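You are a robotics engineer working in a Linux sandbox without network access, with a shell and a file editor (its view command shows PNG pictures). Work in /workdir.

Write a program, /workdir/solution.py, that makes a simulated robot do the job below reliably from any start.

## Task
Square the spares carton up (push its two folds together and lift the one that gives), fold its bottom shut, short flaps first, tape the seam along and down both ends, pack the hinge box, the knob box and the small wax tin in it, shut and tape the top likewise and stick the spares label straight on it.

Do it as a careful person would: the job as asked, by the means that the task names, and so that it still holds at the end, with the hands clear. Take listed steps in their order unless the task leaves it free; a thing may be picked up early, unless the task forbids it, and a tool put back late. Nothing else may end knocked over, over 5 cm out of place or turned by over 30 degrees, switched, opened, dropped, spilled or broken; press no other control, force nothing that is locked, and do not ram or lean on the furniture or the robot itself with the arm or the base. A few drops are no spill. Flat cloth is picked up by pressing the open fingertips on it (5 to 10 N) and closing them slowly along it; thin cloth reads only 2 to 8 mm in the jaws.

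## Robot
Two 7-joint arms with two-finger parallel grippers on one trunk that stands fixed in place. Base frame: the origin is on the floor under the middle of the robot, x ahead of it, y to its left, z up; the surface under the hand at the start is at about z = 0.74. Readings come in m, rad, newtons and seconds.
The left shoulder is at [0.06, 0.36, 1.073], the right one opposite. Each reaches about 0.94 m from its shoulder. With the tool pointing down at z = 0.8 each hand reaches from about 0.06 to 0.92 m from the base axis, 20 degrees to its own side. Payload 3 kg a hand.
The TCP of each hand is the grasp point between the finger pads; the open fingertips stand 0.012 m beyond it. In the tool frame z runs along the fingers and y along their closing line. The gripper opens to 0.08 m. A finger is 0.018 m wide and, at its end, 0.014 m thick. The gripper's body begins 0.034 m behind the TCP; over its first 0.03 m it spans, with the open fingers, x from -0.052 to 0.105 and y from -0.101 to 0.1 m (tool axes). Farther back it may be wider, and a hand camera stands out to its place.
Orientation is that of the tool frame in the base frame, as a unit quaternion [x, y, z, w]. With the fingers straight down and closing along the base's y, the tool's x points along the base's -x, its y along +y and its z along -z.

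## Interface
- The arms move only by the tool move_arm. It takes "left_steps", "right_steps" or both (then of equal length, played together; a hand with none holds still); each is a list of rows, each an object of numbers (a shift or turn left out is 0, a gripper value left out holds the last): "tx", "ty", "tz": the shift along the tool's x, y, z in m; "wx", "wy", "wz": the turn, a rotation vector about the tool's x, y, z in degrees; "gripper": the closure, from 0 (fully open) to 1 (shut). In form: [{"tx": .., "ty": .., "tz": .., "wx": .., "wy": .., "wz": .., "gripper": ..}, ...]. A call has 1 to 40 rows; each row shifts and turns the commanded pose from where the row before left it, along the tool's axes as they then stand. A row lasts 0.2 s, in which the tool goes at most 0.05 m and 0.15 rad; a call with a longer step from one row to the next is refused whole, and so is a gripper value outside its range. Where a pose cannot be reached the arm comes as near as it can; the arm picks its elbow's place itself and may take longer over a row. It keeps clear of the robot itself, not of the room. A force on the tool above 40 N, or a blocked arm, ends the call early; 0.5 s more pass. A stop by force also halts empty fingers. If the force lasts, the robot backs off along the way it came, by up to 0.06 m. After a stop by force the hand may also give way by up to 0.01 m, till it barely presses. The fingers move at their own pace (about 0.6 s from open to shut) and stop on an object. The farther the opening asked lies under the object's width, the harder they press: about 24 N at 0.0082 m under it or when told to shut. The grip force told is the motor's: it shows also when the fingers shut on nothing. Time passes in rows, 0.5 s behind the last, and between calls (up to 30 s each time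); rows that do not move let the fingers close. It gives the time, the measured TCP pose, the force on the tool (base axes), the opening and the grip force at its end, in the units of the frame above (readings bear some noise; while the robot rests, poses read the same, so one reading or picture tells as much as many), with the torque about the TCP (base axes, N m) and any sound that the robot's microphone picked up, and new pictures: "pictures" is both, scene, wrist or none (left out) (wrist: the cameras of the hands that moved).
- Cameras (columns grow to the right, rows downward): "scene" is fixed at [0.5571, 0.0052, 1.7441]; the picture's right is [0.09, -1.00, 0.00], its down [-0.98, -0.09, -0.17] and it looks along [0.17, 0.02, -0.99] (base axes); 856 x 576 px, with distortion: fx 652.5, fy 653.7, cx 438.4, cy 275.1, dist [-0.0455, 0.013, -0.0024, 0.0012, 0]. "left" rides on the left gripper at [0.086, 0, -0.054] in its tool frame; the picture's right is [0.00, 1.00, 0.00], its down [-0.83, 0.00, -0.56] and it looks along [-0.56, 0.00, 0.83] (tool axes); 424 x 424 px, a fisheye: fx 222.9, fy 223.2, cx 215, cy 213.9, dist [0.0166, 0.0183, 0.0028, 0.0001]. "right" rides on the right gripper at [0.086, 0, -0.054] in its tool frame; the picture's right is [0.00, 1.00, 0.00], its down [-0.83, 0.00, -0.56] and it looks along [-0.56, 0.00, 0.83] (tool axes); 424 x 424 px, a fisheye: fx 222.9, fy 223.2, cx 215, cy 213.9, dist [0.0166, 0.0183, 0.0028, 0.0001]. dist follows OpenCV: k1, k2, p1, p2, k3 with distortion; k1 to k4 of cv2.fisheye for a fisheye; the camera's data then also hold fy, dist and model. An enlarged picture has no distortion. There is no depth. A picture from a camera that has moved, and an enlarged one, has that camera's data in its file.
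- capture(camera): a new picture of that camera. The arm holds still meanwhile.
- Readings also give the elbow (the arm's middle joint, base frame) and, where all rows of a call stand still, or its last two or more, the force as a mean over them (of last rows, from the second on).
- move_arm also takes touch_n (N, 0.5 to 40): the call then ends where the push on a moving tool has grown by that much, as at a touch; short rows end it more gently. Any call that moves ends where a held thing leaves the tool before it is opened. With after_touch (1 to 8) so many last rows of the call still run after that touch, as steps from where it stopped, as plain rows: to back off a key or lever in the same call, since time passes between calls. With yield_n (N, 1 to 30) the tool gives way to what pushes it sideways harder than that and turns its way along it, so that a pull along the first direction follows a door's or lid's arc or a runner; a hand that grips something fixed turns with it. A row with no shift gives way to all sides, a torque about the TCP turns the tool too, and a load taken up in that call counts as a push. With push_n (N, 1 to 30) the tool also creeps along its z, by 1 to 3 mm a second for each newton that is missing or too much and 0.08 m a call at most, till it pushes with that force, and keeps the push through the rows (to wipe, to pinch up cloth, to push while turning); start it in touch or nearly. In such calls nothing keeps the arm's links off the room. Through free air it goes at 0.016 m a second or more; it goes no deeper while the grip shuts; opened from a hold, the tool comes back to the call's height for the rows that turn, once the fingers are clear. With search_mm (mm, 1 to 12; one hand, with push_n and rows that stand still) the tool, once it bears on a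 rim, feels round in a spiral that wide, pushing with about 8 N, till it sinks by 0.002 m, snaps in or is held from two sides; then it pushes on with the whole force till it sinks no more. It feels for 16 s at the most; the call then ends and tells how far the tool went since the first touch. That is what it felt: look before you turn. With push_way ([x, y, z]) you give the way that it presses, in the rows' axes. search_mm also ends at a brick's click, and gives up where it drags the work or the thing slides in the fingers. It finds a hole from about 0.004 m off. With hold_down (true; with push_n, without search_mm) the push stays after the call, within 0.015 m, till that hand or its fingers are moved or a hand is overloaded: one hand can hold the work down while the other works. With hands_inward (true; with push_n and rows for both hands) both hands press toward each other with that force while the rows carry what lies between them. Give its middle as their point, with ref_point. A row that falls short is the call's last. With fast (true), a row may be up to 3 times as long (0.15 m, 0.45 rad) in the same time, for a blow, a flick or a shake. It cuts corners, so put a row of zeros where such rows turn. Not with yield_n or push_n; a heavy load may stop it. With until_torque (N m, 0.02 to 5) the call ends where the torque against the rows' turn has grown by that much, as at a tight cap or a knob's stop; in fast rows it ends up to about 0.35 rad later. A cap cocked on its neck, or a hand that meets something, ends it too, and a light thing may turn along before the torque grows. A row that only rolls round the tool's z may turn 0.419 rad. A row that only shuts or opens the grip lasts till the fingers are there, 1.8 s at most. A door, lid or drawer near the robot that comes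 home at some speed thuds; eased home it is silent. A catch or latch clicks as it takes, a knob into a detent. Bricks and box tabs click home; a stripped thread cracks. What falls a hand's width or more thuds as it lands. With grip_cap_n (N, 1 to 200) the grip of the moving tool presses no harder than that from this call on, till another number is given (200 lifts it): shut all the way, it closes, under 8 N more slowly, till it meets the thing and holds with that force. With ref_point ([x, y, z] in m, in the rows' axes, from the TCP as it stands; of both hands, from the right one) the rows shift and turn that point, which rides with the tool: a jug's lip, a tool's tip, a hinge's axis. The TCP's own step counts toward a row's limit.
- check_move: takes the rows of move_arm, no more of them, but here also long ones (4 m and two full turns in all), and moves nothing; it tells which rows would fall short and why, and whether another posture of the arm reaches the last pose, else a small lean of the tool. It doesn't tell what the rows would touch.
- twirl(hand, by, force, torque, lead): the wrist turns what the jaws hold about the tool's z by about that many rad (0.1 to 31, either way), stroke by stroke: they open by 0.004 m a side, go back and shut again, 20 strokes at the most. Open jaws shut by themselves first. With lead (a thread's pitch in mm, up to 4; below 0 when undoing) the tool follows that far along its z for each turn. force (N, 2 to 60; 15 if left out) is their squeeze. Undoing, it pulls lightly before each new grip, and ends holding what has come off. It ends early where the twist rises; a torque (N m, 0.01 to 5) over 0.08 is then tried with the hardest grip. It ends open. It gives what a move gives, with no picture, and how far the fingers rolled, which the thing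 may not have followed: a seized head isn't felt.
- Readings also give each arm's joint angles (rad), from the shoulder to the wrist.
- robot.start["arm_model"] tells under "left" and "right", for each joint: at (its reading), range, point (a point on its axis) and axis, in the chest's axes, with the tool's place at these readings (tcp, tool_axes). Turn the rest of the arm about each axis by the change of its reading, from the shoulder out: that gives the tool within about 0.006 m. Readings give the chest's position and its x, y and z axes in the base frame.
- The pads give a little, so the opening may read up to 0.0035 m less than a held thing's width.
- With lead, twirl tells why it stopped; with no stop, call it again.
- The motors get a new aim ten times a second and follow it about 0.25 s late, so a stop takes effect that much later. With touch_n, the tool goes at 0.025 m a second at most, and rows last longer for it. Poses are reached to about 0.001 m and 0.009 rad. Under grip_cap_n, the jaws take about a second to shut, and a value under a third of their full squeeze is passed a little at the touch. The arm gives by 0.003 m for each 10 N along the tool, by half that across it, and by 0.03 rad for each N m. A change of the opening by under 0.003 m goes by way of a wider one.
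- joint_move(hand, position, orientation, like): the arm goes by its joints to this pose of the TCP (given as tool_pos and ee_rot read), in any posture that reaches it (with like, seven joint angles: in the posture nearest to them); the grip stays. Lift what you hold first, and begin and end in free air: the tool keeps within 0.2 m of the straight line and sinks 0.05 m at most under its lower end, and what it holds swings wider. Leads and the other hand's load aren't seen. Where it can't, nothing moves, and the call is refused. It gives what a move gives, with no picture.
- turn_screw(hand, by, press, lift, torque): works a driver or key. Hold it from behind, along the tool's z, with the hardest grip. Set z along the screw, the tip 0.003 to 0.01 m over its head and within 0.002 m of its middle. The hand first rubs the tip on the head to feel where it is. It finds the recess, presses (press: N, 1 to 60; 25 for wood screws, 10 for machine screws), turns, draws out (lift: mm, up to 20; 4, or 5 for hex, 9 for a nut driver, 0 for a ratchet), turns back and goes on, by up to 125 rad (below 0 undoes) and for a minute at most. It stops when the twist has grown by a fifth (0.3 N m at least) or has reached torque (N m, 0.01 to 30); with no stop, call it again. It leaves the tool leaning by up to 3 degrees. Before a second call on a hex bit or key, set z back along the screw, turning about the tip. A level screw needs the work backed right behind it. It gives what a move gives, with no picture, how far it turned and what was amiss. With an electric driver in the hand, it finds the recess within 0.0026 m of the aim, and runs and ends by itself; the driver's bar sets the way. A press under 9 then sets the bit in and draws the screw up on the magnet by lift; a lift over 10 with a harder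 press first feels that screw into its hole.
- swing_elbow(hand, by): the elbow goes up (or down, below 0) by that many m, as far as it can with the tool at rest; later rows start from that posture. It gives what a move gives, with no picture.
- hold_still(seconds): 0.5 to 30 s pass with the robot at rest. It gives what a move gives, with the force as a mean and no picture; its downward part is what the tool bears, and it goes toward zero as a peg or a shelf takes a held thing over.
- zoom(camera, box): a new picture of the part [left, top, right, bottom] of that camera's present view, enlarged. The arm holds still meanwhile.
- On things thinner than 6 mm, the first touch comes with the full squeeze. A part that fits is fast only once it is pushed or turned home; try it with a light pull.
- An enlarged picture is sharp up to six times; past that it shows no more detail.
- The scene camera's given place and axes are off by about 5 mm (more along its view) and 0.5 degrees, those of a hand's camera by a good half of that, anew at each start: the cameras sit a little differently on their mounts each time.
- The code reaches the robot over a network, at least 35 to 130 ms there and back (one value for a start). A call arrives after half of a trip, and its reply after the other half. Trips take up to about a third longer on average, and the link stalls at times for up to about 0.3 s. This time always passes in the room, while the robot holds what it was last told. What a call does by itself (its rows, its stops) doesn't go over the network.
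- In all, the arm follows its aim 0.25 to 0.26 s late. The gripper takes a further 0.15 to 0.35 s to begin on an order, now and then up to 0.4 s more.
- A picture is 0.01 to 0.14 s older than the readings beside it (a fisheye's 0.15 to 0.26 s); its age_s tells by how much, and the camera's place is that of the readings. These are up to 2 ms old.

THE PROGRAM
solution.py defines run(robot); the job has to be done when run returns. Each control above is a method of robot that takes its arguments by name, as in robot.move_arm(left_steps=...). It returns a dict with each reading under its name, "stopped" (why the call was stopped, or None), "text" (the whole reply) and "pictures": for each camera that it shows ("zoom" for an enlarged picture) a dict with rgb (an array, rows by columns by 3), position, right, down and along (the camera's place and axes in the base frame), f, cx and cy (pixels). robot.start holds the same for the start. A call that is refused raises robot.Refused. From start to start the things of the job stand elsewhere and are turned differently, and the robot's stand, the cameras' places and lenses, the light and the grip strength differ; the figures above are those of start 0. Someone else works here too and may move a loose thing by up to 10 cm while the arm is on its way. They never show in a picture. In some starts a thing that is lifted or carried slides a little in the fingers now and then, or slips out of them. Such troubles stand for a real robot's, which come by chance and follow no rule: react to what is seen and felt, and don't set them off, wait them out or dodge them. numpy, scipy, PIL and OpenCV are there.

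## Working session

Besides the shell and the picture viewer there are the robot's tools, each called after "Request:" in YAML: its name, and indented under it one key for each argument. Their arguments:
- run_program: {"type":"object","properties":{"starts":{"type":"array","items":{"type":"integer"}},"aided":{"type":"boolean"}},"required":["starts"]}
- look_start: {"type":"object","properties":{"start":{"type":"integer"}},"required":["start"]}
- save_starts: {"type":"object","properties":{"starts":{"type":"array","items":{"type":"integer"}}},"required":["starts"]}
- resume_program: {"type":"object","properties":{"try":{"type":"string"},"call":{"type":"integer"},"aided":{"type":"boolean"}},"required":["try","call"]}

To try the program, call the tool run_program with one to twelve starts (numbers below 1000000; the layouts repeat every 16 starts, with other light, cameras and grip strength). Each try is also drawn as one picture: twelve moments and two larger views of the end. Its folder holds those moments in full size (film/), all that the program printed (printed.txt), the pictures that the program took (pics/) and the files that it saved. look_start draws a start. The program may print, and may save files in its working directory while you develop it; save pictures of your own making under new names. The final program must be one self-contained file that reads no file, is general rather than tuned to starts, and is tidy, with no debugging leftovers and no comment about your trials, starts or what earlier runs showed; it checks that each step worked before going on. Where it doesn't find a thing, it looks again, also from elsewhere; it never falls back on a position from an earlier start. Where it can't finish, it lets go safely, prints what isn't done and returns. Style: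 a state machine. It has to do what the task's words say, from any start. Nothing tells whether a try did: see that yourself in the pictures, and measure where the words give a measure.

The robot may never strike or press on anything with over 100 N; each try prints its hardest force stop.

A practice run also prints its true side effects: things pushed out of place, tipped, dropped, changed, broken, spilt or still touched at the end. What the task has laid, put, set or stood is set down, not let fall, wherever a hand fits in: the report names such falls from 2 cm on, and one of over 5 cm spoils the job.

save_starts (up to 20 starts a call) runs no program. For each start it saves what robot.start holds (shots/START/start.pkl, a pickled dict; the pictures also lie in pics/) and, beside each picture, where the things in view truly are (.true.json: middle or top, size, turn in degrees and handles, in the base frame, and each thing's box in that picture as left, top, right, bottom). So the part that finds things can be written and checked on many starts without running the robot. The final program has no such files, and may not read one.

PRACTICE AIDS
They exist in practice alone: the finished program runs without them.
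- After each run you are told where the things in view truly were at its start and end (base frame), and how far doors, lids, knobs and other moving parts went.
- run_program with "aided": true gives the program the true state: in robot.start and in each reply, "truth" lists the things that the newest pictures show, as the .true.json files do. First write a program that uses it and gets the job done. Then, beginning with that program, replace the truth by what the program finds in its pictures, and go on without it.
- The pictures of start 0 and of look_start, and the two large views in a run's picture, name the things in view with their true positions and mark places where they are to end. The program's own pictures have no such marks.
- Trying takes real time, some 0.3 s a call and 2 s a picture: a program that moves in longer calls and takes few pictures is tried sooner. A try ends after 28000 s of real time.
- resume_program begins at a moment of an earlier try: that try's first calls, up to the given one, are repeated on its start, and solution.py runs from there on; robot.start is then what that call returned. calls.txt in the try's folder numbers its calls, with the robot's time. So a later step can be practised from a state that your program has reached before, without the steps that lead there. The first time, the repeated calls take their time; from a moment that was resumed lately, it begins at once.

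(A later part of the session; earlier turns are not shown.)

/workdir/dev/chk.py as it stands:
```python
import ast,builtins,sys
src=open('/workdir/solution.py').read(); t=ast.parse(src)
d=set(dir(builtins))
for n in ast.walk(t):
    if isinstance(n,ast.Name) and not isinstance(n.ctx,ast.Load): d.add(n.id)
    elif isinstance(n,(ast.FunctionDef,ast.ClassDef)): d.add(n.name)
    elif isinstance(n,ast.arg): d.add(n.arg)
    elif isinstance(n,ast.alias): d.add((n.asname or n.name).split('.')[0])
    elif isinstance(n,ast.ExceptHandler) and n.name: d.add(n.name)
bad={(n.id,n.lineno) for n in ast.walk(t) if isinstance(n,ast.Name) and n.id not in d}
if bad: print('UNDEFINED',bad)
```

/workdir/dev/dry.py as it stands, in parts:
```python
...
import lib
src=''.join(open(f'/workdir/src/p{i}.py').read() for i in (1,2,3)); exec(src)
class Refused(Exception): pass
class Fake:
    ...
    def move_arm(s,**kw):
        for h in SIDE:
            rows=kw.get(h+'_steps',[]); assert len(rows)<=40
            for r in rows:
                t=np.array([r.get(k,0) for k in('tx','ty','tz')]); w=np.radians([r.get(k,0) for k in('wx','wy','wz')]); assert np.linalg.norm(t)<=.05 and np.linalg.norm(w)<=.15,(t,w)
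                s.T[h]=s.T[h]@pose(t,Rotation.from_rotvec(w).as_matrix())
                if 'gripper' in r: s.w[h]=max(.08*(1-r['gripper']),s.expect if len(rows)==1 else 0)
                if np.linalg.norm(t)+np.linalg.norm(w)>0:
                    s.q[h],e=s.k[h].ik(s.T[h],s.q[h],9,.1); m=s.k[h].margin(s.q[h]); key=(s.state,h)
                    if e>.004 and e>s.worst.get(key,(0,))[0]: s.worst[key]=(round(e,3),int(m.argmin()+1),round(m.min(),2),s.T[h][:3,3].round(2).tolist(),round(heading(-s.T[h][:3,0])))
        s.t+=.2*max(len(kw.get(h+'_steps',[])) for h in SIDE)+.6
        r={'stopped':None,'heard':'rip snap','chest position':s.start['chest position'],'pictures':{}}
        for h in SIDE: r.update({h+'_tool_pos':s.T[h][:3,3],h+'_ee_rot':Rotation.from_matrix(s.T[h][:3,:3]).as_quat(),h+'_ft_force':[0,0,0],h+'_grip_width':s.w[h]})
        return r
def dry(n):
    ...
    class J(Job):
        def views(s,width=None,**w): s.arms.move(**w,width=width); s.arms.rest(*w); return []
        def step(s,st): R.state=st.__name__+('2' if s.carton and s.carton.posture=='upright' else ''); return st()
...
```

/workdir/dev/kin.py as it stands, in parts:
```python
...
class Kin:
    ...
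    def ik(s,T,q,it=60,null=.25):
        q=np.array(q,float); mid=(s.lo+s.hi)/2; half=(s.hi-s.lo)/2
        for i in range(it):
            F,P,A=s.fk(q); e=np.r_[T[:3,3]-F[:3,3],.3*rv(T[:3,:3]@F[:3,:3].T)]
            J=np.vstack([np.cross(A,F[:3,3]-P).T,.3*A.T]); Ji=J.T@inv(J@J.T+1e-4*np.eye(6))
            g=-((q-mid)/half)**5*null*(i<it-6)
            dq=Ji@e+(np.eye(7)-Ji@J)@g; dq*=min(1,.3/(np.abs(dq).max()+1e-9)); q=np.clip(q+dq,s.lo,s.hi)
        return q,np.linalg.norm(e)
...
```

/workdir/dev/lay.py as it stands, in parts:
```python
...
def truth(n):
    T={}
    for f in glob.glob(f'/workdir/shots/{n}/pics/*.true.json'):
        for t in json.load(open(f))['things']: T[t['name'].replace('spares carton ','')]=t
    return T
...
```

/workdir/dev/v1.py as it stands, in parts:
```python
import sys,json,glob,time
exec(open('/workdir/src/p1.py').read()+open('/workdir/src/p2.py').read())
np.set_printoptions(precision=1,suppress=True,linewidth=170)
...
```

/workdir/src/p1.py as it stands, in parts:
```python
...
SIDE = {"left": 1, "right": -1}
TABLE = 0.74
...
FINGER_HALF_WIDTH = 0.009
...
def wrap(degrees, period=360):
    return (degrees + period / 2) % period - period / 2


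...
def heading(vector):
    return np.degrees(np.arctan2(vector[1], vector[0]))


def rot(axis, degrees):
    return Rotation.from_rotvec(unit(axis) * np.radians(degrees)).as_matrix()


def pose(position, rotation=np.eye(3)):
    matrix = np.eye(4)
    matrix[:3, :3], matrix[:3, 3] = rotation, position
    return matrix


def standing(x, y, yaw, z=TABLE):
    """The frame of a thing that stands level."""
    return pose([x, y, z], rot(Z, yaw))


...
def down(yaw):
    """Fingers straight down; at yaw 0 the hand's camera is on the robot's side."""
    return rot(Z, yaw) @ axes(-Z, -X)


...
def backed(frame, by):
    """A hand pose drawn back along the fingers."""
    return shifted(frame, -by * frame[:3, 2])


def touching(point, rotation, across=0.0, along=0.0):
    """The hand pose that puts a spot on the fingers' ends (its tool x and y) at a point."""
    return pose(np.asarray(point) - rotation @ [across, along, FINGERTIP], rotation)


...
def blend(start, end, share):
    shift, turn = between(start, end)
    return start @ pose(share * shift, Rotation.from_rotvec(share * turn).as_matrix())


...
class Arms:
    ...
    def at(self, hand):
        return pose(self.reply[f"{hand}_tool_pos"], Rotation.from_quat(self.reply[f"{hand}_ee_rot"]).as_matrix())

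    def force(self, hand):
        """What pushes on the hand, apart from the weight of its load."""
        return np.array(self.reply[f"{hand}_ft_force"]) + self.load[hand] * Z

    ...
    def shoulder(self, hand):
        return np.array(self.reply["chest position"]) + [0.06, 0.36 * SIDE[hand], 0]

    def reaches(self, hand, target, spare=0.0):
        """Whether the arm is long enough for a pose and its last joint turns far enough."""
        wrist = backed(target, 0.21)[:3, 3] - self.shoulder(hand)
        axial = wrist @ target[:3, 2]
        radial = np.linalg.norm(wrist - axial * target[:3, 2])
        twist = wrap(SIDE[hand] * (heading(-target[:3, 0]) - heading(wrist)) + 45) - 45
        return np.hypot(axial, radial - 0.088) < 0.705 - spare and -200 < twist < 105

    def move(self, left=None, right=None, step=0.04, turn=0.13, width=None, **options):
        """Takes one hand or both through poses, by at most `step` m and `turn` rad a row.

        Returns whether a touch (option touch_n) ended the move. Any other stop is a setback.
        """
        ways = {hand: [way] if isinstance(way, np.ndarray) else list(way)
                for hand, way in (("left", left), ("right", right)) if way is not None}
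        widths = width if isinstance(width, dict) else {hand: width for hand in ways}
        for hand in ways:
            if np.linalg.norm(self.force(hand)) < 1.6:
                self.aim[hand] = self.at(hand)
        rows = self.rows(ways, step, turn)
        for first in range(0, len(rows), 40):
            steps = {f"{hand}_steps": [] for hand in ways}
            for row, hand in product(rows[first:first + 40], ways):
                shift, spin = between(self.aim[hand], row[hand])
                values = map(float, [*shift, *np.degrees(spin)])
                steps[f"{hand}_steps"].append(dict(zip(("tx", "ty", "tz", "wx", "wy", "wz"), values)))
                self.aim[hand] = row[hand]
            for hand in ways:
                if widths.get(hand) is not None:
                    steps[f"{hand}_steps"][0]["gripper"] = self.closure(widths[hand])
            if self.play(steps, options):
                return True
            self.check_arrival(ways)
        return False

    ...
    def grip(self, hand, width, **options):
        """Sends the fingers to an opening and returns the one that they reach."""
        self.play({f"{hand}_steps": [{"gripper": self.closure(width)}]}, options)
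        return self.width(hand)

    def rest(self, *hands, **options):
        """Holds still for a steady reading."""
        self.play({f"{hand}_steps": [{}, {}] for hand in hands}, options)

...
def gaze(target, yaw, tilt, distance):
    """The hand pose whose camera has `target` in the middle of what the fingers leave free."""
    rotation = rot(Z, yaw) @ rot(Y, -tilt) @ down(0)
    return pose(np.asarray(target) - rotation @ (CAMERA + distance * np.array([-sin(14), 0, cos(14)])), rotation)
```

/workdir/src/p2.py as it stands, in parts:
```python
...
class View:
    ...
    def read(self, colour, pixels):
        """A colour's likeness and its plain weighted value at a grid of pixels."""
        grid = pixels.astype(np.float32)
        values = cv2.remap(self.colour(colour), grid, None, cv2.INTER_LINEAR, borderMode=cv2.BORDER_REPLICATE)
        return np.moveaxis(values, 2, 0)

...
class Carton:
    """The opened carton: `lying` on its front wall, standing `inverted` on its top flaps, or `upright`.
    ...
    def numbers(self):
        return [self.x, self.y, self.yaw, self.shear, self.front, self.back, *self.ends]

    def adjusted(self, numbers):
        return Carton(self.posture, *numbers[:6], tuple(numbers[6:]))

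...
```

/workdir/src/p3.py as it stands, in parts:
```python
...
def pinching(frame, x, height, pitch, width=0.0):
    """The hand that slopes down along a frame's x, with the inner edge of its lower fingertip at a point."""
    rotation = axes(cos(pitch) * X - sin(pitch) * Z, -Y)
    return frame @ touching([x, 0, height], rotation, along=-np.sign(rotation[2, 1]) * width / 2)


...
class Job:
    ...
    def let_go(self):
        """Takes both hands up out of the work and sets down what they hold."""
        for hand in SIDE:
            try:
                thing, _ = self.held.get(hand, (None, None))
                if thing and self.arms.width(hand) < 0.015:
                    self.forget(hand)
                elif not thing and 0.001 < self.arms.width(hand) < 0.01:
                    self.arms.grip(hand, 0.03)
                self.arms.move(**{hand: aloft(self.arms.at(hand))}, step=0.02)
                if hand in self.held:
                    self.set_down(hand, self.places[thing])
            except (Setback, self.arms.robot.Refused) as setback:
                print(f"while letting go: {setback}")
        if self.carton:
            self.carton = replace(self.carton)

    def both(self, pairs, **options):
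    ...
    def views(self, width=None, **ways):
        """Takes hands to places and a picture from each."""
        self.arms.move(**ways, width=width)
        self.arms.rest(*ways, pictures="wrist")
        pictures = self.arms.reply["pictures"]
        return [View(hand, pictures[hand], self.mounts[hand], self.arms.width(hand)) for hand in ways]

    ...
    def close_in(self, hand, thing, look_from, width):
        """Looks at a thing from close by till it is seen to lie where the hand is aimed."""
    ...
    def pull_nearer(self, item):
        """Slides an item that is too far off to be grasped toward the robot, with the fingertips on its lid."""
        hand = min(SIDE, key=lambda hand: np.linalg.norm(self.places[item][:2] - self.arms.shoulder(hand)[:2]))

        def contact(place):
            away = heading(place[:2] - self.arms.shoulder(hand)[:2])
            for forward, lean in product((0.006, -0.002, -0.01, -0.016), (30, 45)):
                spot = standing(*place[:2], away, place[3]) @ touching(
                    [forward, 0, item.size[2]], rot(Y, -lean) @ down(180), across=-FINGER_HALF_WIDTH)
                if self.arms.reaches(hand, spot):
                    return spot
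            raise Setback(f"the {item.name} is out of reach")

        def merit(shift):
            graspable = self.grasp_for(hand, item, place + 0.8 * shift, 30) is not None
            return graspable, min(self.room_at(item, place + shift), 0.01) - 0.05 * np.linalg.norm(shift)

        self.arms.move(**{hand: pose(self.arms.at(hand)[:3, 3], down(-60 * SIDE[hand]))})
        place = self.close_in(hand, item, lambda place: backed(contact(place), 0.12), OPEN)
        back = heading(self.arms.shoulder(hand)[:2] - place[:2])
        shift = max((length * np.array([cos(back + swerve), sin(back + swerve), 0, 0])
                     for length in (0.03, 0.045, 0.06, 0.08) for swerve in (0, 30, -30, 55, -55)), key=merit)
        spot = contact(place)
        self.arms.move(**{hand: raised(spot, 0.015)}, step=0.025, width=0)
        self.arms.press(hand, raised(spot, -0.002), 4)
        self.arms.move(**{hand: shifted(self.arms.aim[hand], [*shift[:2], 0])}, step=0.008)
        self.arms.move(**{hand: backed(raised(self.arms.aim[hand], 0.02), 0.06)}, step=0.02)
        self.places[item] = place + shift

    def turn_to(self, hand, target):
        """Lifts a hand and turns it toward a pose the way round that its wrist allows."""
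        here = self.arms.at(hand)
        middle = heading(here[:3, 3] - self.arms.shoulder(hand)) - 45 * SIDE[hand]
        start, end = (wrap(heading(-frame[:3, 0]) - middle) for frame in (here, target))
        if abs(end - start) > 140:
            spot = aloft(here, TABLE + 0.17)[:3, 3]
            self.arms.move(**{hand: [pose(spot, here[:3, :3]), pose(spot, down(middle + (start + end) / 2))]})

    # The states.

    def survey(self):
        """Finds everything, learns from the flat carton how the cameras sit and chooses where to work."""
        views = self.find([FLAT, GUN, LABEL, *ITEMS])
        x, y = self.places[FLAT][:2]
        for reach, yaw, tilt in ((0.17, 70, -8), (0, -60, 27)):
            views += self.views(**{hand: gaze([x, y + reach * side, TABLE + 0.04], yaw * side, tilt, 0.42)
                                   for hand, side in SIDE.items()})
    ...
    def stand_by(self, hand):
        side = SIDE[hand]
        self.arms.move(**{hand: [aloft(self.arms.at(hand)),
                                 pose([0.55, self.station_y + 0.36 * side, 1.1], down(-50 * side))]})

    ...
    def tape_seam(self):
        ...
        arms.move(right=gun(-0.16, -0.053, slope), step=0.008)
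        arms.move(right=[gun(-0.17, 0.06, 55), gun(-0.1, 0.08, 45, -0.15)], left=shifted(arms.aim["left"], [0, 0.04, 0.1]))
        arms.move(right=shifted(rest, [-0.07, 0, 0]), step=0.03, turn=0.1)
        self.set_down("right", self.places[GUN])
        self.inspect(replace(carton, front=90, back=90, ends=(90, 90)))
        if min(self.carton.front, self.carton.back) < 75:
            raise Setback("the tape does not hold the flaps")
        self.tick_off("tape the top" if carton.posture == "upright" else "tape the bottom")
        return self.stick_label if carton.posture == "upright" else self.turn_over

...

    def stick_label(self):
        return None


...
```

```bash
cd /workdir; python3 - <<'E'
s=open('src/p1.py').read()
old=s[s.index("    def reaches(self, hand, target, spare=0.0):"):s.index("    def move(self, left=None")]
new='''    def wrist(self, hand, target):
        """Where the wrist is for a hand pose, from the shoulder."""
        return backed(target, 0.21)[:3, 3] - self.shoulder(hand)

    def twist(self, hand, target):
        """How far the last joint is turned for a pose with the fingers roughly down, outward being positive."""
        return wrap(SIDE[hand] * (heading(-target[:3, 0]) - heading(self.wrist(hand, target))) + 45) - 45

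    def reaches(self, hand, target, spare=0.0):
        """Whether the arm is long enough for a pose and its last joint turns far enough."""
        wrist = self.wrist(hand, target)
        axial = wrist @ target[:3, 2]
        radial = np.linalg.norm(wrist - axial * target[:3, 2])
        return np.hypot(axial, radial - 0.088) < 0.705 - spare and -200 < self.twist(hand, target) < 105

    def wound(self, hand, way):
        """A way from the hand's aim, with half-way poses where the short way round would pass the wrist's stop."""
        poses = []
        for start, end in zip([self.aim[hand], *way], way):
            first, last = (heading(self.wrist(hand, at)) + SIDE[hand] * self.twist(hand, at) for at in (start, end))
            if abs(last - first) > 150 and max(start[2, 2], end[2, 2]) < -0.45:
                poses.append(pose(blend(start, end, 0.4)[:3, 3], down((first + last) / 2)))
            poses.append(end)
        return poses

'''
s=s.replace(old,new)
old=s[s.index("        ways = {hand: [way] if isinstance"):s.index("        rows = self.rows(")]
new='''        ways = {hand: way for hand, way in (("left", left), ("right", right)) if way is not None}
        widths = width if isinstance(width, dict) else {hand: width for hand in ways}
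        for hand, way in ways.items():
            if np.linalg.norm(self.force(hand)) < 1.6:
                self.aim[hand] = self.at(hand)
            ways[hand] = self.wound(hand, [way] if isinstance(way, np.ndarray) else list(way))
'''
s=s.replace(old,new)
open('src/p1.py','w').write(s)

s=open('src/p3.py').read()
old=s[s.index("    def turn_to(self, hand, target):"):s.index("    # The states.")]
s=s.replace(old,'')
s=s.replace("""        self.arms.move(**{hand: pose(self.arms.at(hand)[:3, 3], down(-60 * SIDE[hand]))})
""","")
s=s.replace("""        if self.carton:
            self.carton = replace(self.carton)
""","")
s=s.replace('''    def stick_label(self):
        return None
''','''    def fetch_label(self):
        """Scoops up the end of the label that stands out of its feeder, pinches it and draws the label off."""
        def feeder(place):
            return standing(place[0], place[1], place[2] + 90, TABLE + 0.075)

        self.stand_by("left")
        place = self.close_in("right", LABEL, lambda place: backed(pinching(feeder(place), -0.05, 0, 60, 0.05), 0.13), 0.05)
        frame = feeder(place)
        self.arms.move(right=[pinching(frame, -0.075, height, 60, 0.05) for height in (0.03, -0.014)], step=0.012)
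        self.arms.move(right=[pinching(frame, -0.049, -0.014, 60, 0.05), pinching(frame, -0.038, 0.012, 60, 0.05)], step=0.006)
        for width in (0.036, 0.022, 0.008, 0):
            self.arms.move(right=pinching(frame, -0.038, 0.012, 60, width), width=width)
        self.arms.grip("right", 0)
        self.arms.rest("right", pictures="wrist")
        self.arms.move(right=[pinching(frame, -0.06, 0.06, 60), pinching(frame, -0.09, 0.16, 60)], step=0.012)
        self.arms.rest("right", pictures="both")
        return self.stick_label

    def stick_label(self):
        """Lays the label along the front flap, its far end first, and presses it on."""
        carton, arms = self.carton, self.arms
        frame = carton.frame @ pose([0, -0.04, carton.top])

        def dab(x, y, height):
            return frame @ touching([x, y, height], rot(X, -25) @ down(-90), across=FINGER_HALF_WIDTH)

        arms.move(right=[pinching(frame, 0.0, 0.16, 45), pinching(frame, 0.0, 0.105, 45)], step=0.03)
        self.views(left=gaze(frame[:3, 3] + [0, 0, 0.04], -90, 50, 0.3))
        for x, height in ((0.001, 0.088), (-0.015, 0.072), (-0.03, 0.048), (-0.04, 0.02)):
            arms.move(right=pinching(frame, x, height, 45), step=0.008)
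            arms.rest("left", "right", pictures="wrist")
        return None
''')
s=s.replace("return self.stick_label if carton.posture","return self.fetch_label if carton.posture")
open('src/p3.py','w').write(s)

s=open('dev/dry.py').read()
s=s.replace("s.q[h],e=s.k[h].ik(s.T[h],s.q[h],9,.1); m=","s.q[h],e=s.k[h].ik(s.T[h],s.q[h],7,.1)\n                    if e>.004 and abs(s.q[h][0])>1.5: s.q[h],e=s.k[h].ik(s.T[h],np.r_[s.k[h].at[:3],s.q[h][3:]],40,.1)\n                    m=")
s=s.replace("s.arms.rest(*w); return []","s.arms.rest(*w); return []")
open('dev/dry.py','w').write(s)
E
cat > dev/harness.py <<'E'


# ---- development harness
import pickle as _pk, base64 as _b64
_RESUME = None
_STOP = None
_log = open("log.txt", "w", buffering=1)
np.set_printoptions(precision=3, suppress=True, linewidth=200)
_THINGS = {t.name: t for t in (*ITEMS, GUN, LABEL, FLAT)}


class _Proxy:
    def __init__(s, robot):
        s.r, s.start, s.Refused, s.n, s.last, s.truth = robot, robot.start, robot.Refused, 0, robot.start, []

    def __getattr__(s, name):
        def call(**kw):
            import sys
            f, chain = sys._getframe(1), []
            while f and f.f_code.co_name != "step":
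                if f.f_code.co_name not in ("play", "move", "both"): chain.append(f"{f.f_code.co_name}:{f.f_lineno}")
                f = f.f_back
            s.n += 1
            r = s.last = getattr(s.r, name)(**kw)
            o = f"  {s.n} t{r['time']:.0f} {'<'.join(chain[:3])}"
            for h in SIDE:
                if h + "_steps" in kw:
                    o += f" {h[0].upper()}{np.array(r[h + '_tool_pos'])} f{np.round(r[h + '_ft_force'], 1)} w{r[h + '_grip_width'] * 1000:.1f}"
            if r.get("heard"): o += " HEARD " + str(r["heard"])[:60]
            if r["stopped"]: o += " STOP " + r["stopped"][:70]
            for k in r:
                if k not in s.start and k not in ("heard", "stopped", "text", "pictures", "truth") and "mean" not in k: o += f" [{k}: {str(r[k])[:60]}]"
            if kw.get("pictures") and r.get("truth"):
                s.truth.append((s.n, r["truth"])); _pk.dump(s.truth, open("truth.pkl", "wb"))
            print(o, file=_log)
            return r
        return call


def _enc(v):
    if isinstance(v, Thing): return ("T", v.name)
    if isinstance(v, Carton): return ("C", v.posture, [float(x) for x in v.numbers()])
    if isinstance(v, dict): return ("D", [(_enc(k), _enc(x)) for k, x in v.items()])
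    if isinstance(v, np.ndarray): return ("A", v.tolist())
    if isinstance(v, (list, tuple)): return ("L" if isinstance(v, list) else "U", [_enc(x) for x in v])
    return ("V", float(v) if isinstance(v, np.floating) else v)


def _dec(v):
    k = v[0]
    if k == "T": return _THINGS[v[1]]
    if k == "C": return Carton(v[1], 0, 0, 0).adjusted(v[2])
    if k == "D": return {_dec(a): _dec(b) for a, b in v[1]}
    if k == "A": return np.array(v[1])
    if k in "LU": return (list if k == "L" else tuple)(_dec(x) for x in v[1])
    return v[1]


_fit = fit
def fit(views, colour, model, guess, *a, **k):
    n, sc = _fit(views, colour, model, guess, *a, **k)
    if sc > 0.3 or len(guess) == 8: print(f"    fit {colour} {n[:8]} score {sc:.2f} from {np.array(guess[:3])}", file=_log)
    return n, sc


class _Dev(Job):
    def step(s, state):
        p = s.arms.robot
        name = state.__name__
        if name == _STOP: return None
        print(f"STATE {name} after call {p.n} t{p.last['time']:.0f} {s.carton.posture if s.carton else ''}", file=_log)
        d = {k: v for k, v in s.__dict__.items() if k not in ("arms",) and not callable(v)}
        with open("states.txt", "a") as f: print(repr((p.n, name, _enc(d), _enc(s.arms.aim), _enc(s.arms.load))), file=f)
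        try:
            return state()
        except Exception as e:
            print(f"SETBACK {name}: {e!r}", file=_log)
            raise


def run(robot):
    p = _Proxy(robot)
    job = _Dev(p)
    if _RESUME:
        p.n, name, d, aim, load = _RESUME
        job.__dict__.update(_dec(d)); job.arms.aim, job.arms.load = _dec(aim), _dec(load)
        first = getattr(job, name)
        def survey():
            del job.survey
            return first
        job.survey = survey
    job.run()
E
cat > dev/b.py <<'E'
# b.py [final | RUN CALL [state] ] [stop=STATE] : build solution.py
import sys,glob,subprocess,ast
a=[x for x in sys.argv[1:] if '=' not in x]; o=dict(x.split('=') for x in sys.argv[1:] if '=' in x)
s=''.join(open(f'/workdir/src/p{i}.py').read()+('\n' if i<3 else '') for i in (1,2,3))
if a[:1]!=['final']:
    h=open('/workdir/dev/harness.py').read()
    if a:
        rows=[ast.literal_eval(l) for l in open(f'/workdir/runs/{a[0]}/states.txt')]
        r=list([r for r in rows if r[0]==int(a[1])][-1])
        if len(a)>2: r[1]=a[2]
        h=h.replace('_RESUME = None','_RESUME = '+repr(tuple(r))); print('resume at',r[:2])
    if 'stop' in o: h=h.replace('_STOP = None',f'_STOP = {o["stop"]!r}')
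    if 'extra' in o: h+=open('/workdir/dev/'+o['extra']).read()
    s+=h
open('/workdir/solution.py','w').write(s); subprocess.run(['python3','/workdir/dev/chk.py'])
E
cd dev; (python3 dry.py 1 4 5 6 7 8 9 > /tmp/d1.txt 2>&1 &) ; python3 dry.py 10 11 12 13 14 15 3 > /tmp/d2.txt 2>&1; sleep 8; cat /tmp/d1.txt /tmp/d2.txt | grep -v "^Not done: stick"
```

```text
10 ys -0.05 t 618 l:knob lean0 ->(0.65,0.26) room45 l:smal lean0 ->(0.75,0.38) room45
11 ys -0.05 t 610 l:knob lean0 ->(0.59,0.26) room46 l:smal lean7 ->(0.82,0.26) room51
12 ys 0.05 t 599 l:knob lean20 ->(0.80,0.48) room43
13 ys -0.05 t 632 l:knob lean0 ->(0.70,0.26) room53 pull hing [-0.04  0.01] room71 l:hing lean10 ->(0.82,0.31) room52
14 ys 0.09 t 613 l:knob lean0 ->(0.57,0.44) room46 l:hing lean0 ->(0.70,0.42) room46
15 ys -0.05 t 626 l:knob lean0 ->(0.82,0.36) room47 l:smal lean35 ->(0.59,0.26) room53
      ('clear_space', 'left') 0.026 6 0.0 [0.6, 0.26, 0.77] 169
3 ys -0.05 t 597 l:smal lean0 ->(0.67,0.38) room44
```

```bash
cd /workdir; sleep 20; grep -v "^Not done: stick" /tmp/d1.txt; python3 dev/b.py
```

```text
1 ys -0.05 t 642 l:knob lean0 ->(0.59,0.26) room79 l:hing lean0 ->(0.75,0.26) room60 l:smal lean35 ->(0.82,0.33) room46
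4 ys 0.03 t 635 l:knob lean0 ->(0.65,0.36) room48 l:hing lean0 ->(0.80,0.33) room66 l:smal lean35 ->(0.77,0.46) room55
5 ys 0.04 t 653 l:knob lean0 ->(0.70,0.32) room72 pull hing [-0.06  0.01] room0 l:hing lean10 ->(0.82,0.45) room49 l:smal lean31 ->(0.70,0.45) room54
6 ys 0.03 t 624 l:knob lean0 ->(0.62,0.34) room60 l:smal lean26 ->(0.65,0.46) room49
7 ys 0.07 t 604 l:knob lean0 ->(0.70,0.53) room42
8 ys -0.05 t 620 l:knob lean0 ->(0.72,0.28) room54 l:hing lean0 ->(0.82,0.38) room49
9 ys 0.05 t 667 l:knob lean0 ->(0.57,0.35) room100 pull hing [-0.03  0.  ] room17 l:hing lean16 ->(0.82,0.35) room98 pull smal [-0.02  0.06] room18 l:smal lean31 ->(0.82,0.48) room54
```

Request:
run_program:
  starts: [3,0,9]
  aided: true

```text
start 3: the program ran to its end; ended at 663 s after 276 calls; force stops 1, the hardest at 47 N; side effects: sp label is still touched; knob box was let fall 2 cm into its place; picture: runs/030_start3/film.png
truly, at the start (base frame, m): hinge box middle [0.779, 0.282, 0.755], turned 172.0 degrees; spares carton inside top [0.655, 0.0, 0.823], turned -90.0 degrees; knob box middle [0.597, 0.29, 0.758], turned -70.0 degrees; small wax tin middle [0.757, 0.182, 0.757], turned 26.0 degrees; spares label middle [0.815, -0.4, 0.815], turned -90.0 degrees; spares carton back bottom flap middle [0.609, -0.16, 0.751], turned to 0.0 degrees (shut 90.0, open 0.0); spares carton left bottom flap middle [0.613, 0.03, 0.748], turned to 0.0 degrees (shut 90.0, open 0.0); red tape gun middle [0.635, -0.466, 0.769], turned 82.0 degrees; spares carton back wall middle [0.7, -0.16, 0.751], turned to 178.0 degrees (shut 90.0, open 0.0); spares carton front bottom flap middle [0.609, 0.0, 0.742], turned to 0.0 degrees (shut 90.0, open 0.0); spares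 carton left wall middle [0.7, 0.03, 0.748], turned to 2.0 degrees (shut 90.0, open 0.0); spares carton back top flap middle [0.791, -0.16, 0.751], turned to 0.0 degrees (shut 90.0, open 0.0); label feeder middle [0.841, -0.4, 0.777], turned -90.0 degrees
truly, at the end (base frame, m): spares carton middle [0.64, -0.132, 0.792], turned 180.0 degrees; spares label middle [0.636, -0.091, 0.862], turned -91.0 degrees; spares carton right top flap middle [0.569, -0.049, 0.839], turned to 89.9 degrees (shut 90.0, open 0.0); spares carton front top flap middle [0.64, -0.091, 0.843], turned to 90.2 degrees (shut 90.0, open 0.0); spares carton back top flap middle [0.64, -0.009, 0.843], turned to 90.2 degrees (shut 90.0, open 0.0); spares carton right wall middle [0.528, -0.049, 0.792], turned to 89.6 degrees (shut 90.0, open 0.0); spares carton left top flap middle [0.711, -0.05, 0.839], turned to 89.9 degrees (shut 90.0, open 0.0); spares carton back wall middle [0.64, 0.032, 0.792], turned to 90.4 degrees (shut 90.0, open 0.0); spares carton back bottom flap middle [0.64, -0.009, 0.742], turned to 90.0 degrees (shut 90.0, open 0.0); spares carton left wall middle [0.752, -0.05, 0.792], turned to 89.6 degrees (shut 90.0, open 0.0); red tape gun middle [0.632, -0.467, 0.769], turned 83.0 degrees; label feeder middle [0.84, -0.4, 0.777], turned -90.0 degrees
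truly, parts that move: spares carton back bottom flap turns from 90 (shut) to 0 (open) degrees: 0 at the start, -63.2 to 90.3 on the way, 90 at the end; spares carton left bottom flap turns from 90 (shut) to 0 (open) degrees: 0 at the start, 0 to 128.4 on the way, 89.7 at the end; spares carton back wall turns from 90 (shut) to 0 (open) degrees: 178 at the start, 45 to 178 on the way, 90.4 at the end; spares carton front bottom flap turns from 90 (shut) to 0 (open) degrees: 0 at the start, -7.5 to 90.3 on the way, 90 at the end; spares carton left wall turns from 90 (shut) to 0 (open) degrees: 2 at the start, 2 to 135 on the way, 89.6 at the end; spares carton back top flap turns from 90 (shut) to 0 (open) degrees: 0 at the start, -62.2 to 90.3 on the way, 90.2 at the end; spares carton left top flap turns from 90 (shut) to 0 (open) degrees: 0 at the start, -1.3 to 126.8 on the way, 89.9 at the end; spares carton front top flap turns from 90 (shut) to 0 (open) degrees: 0 at the start, -9.9 to 90.3 on the way, 90.2 at the end
turn_over: the arm stopped in row 15 (left hand): the arm was blocked; the commanded pose is now the measured one
pack: the arm stopped in row 1 (left hand): the force on the tool passed its limit at 47 N (the readings are from after the stop); the commanded pose is now the measured one
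Not done: stick the label on.

start 0: the program ran to its end; ended at 239 s after 104 calls; force stops 0; side effects: none; picture: runs/030_start0/film.png
truly, at the start (base frame, m): hinge box middle [0.613, 0.335, 0.755], turned 121.0 degrees; spares carton inside top [0.677, 0.153, 0.823], turned -107.0 degrees; knob box middle [0.754, 0.341, 0.758], turned 162.0 degrees; small wax tin middle [0.837, -0.102, 0.757], turned 72.0 degrees; spares label middle [0.828, -0.288, 0.815], turned -80.0 degrees; red tape gun middle [0.639, -0.333, 0.769], turned 92.0 degrees; spares carton left bottom flap middle [0.645, 0.195, 0.748], turned to 0.0 degrees (shut 90.0, open 0.0); spares carton back bottom flap middle [0.586, 0.014, 0.751], turned to 0.0 degrees (shut 90.0, open 0.0); spares carton front bottom flap middle [0.632, 0.167, 0.742], turned to 0.0 degrees (shut 90.0, open 0.0); spares carton back wall middle [0.674, -0.013, 0.751], turned to 178.0 degrees (shut 90.0, open 0.0); spares carton left wall middle [0.728, 0.169, 0.748], turned to 2.0 degrees (shut 90.0, open 0.0); spares carton back top flap middle [0.761, -0.039, 0.751], turned to 0.0 degrees (shut 90.0, open 0.0); spares carton left top flap middle [0.812, 0.144, 0.748], turned to 0.0 degrees (shut 90.0, open 0.0); label feeder middle [0.854, -0.284, 0.777], turned -80.0 degrees; spares carton front top flap middle [0.807, 0.114, 0.742], turned to 0.0 degrees (shut 90.0, open 0.0)
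truly, at the end (base frame, m): hinge box middle [0.619, 0.397, 0.755], turned 128.0 degrees; spares carton inside top [0.677, 0.153, 0.823], turned -107.0 degrees; knob box middle [0.771, 0.398, 0.758], turned 167.0 degrees; small wax tin middle [0.837, -0.102, 0.757], turned 72.0 degrees; spares label middle [0.828, -0.288, 0.815], turned -80.0 degrees; red tape gun middle [0.639, -0.333, 0.769], turned 92.0 degrees; spares carton left bottom flap middle [0.645, 0.195, 0.748], turned to 0.0 degrees (shut 90.0, open 0.0); spares carton front bottom flap middle [0.632, 0.167, 0.742], turned to 0.0 degrees (shut 90.0, open 0.0); spares carton left wall middle [0.728, 0.169, 0.748], turned to 2.0 degrees (shut 90.0, open 0.0); label feeder middle [0.854, -0.284, 0.777], turned -80.0 degrees; spares carton left top flap middle [0.812, 0.144, 0.748], turned to 0.0 degrees (shut 90.0, open 0.0); spares carton right wall middle [0.665, -0.042, 0.745], turned to 2.0 degrees (shut 90.0, open 0.0)
truly, parts that move: spares carton left bottom flap turns from 90 (shut) to 0 (open) degrees: 0 at the start, 0 to 0 on the way, 0 at the end; spares carton back bottom flap turns from 90 (shut) to 0 (open) degrees: 0 at the start, 0 to 0 on the way, 0 at the end; spares carton front bottom flap turns from 90 (shut) to 0 (open) degrees: 0 at the start, 0 to 0 on the way, 0 at the end; spares carton back wall turns from 90 (shut) to 0 (open) degrees: 178 at the start, 178 to 178 on the way, 178 at the end; spares carton left wall turns from 90 (shut) to 0 (open) degrees: 2 at the start, 2 to 2 on the way, 2 at the end; spares carton back top flap turns from 90 (shut) to 0 (open) degrees: 0 at the start, 0 to 0 on the way, 0 at the end; spares carton left top flap turns from 90 (shut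) to 0 (open) degrees: 0 at the start, 0 to 0 on the way, 0 at the end; spares carton front top flap turns from 90 (shut) to 0 (open) degrees: 0 at the start, 0 to 0 on the way, 0 at the end
clear_space: the small wax tin could not be made out
clear_space: the small wax tin could not be made out
clear_space: the small wax tin could not be made out
clear_space: the small wax tin could not be made out
Not done: square the carton up, fold the bottom shut, tape the bottom, pack the carton, fold the top shut, tape the top, stick the label on.

start 9: the program ran to its end; ended at 425 s after 201 calls; force stops 0; side effects: sp gun on the floor; picture: runs/030_start9/film.png
truly, at the start (base frame, m): spares carton middle [0.7, 0.1, 0.742], turned -90.0 degrees; hinge box middle [0.903, 0.249, 0.755], turned -41.0 degrees; spares carton inside top [0.655, 0.1, 0.823], turned -90.0 degrees; knob box middle [0.549, 0.271, 0.758], turned -90.0 degrees; small wax tin middle [0.906, 0.088, 0.757], turned 51.0 degrees; spares label middle [0.815, -0.3, 0.815], turned -90.0 degrees; spares carton back bottom flap middle [0.609, -0.06, 0.751], turned to 0.0 degrees (shut 90.0, open 0.0); spares carton back wall middle [0.7, -0.06, 0.751], turned to 178.0 degrees (shut 90.0, open 0.0); spares carton back top flap middle [0.791, -0.06, 0.751], turned to 0.0 degrees (shut 90.0, open 0.0); red tape gun middle [0.635, -0.366, 0.769], turned 82.0 degrees; spares carton front bottom flap middle [0.609, 0.1, 0.742], turned to 0.0 degrees (shut 90.0, open 0.0); label feeder middle [0.841, -0.3, 0.777], turned -90.0 degrees; spares carton left bottom flap middle [0.613, 0.13, 0.748], turned to 0.0 degrees (shut 90.0, open 0.0); spares carton left wall middle [0.7,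 0.13, 0.748], turned to 2.0 degrees (shut 90.0, open 0.0); spares carton front top flap middle [0.791, 0.1, 0.742], turned to 0.0 degrees (shut 90.0, open 0.0); spares carton left top flap middle [0.787, 0.13, 0.748], turned to 0.0 degrees (shut 90.0, open 0.0)
truly, at the end (base frame, m): spares carton middle [0.642, -0.08, 0.871], turned -1.0 degrees; hinge box middle [0.821, 0.356, 0.755], turned -33.0 degrees; spares carton inside top [0.644, 0.002, 0.916], turned -1.0 degrees; knob box middle [0.568, 0.355, 0.758], turned -80.0 degrees; small wax tin middle [0.671, 0.379, 0.757], turned 70.0 degrees; spares label middle [0.815, -0.3, 0.815], turned -90.0 degrees; spares carton back bottom flap middle [0.646, 0.043, 0.922], turned to 90.3 degrees (shut 90.0, open 0.0); spares carton front bottom flap middle [0.643, -0.039, 0.922], turned to 90.3 degrees (shut 90.0, open 0.0); spares carton right bottom flap middle [0.716, 0.001, 0.918], turned to 90.0 degrees (shut 90.0, open 0.0); spares carton back wall middle [0.647, 0.084, 0.871], turned to 90.8 degrees (shut 90.0, open 0.0); spares carton left bottom flap middle [0.573, 0.003, 0.918], turned to 90.0 degrees (shut 90.0, open 0.0); spares carton right wall middle [0.756, 0.0, 0.871], turned to 89.2 degrees (shut 90.0, open 0.0); spares carton left wall middle [0.533, 0.005, 0.871], turned to 89.2 degrees (shut 90.0, open 0.0); spares carton front top flap middle [0.642, -0.079, 0.78], turned to 0.9 degrees (shut 90.0, open 0.0); spares carton back top flap middle [0.647, 0.083, 0.78], turned to 1.0 degrees (shut 90.0, open 0.0); spares carton left top flap middle [0.532, 0.005, 0.784], turned to -1.1 degrees (shut 90.0, open 0.0)
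truly, parts that move: spares carton back bottom flap turns from 90 (shut) to 0 (open) degrees: 0 at the start, -63.3 to 90.3 on the way, 90.3 at the end; spares carton back wall turns from 90 (shut) to 0 (open) degrees: 178 at the start, 45 to 178 on the way, 90.8 at the end; spares carton back top flap turns from 90 (shut) to 0 (open) degrees: 0 at the start, -0.2 to 3.3 on the way, 1 at the end; spares carton front bottom flap turns from 90 (shut) to 0 (open) degrees: 0 at the start, -9 to 90.3 on the way, 90.3 at the end; spares carton left bottom flap turns from 90 (shut) to 0 (open) degrees: 0 at the start, 0 to 129.2 on the way, 90 at the end; spares carton left wall turns from 90 (shut) to 0 (open) degrees: 2 at the start, 2 to 135 on the way, 89.2 at the end; spares carton front top flap turns from 90 (shut) to 0 (open) degrees: 0 at the start, -0.8 to 4 on the way, 0.9 at the end; spares carton left top flap turns from 90 (shut) to 0 (open) degrees: 0 at the start, -1.2 to 0 on the way, -1.1 at the end
tape_seam: the arm stopped in row 9 (right hand): the arm was blocked; the commanded pose is now the measured one
while letting go: the arm stopped in row 2 (right hand): the arm was blocked (forearm on something outside); the commanded pose is now the measured one
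tape_seam: the arm stopped in row 2 (right hand): the arm was blocked (hand on something outside); the commanded pose is now the measured one
while letting go: the arm stopped in row 2 (right hand): the arm was blocked (forearm on something outside); the commanded pose is now the measured one
tape_seam: the tape gun is not to be seen
tape_seam: the tape gun is not to be seen
Not done: tape the bottom, pack the carton, fold the top shut, tape the top, stick the label on.
```

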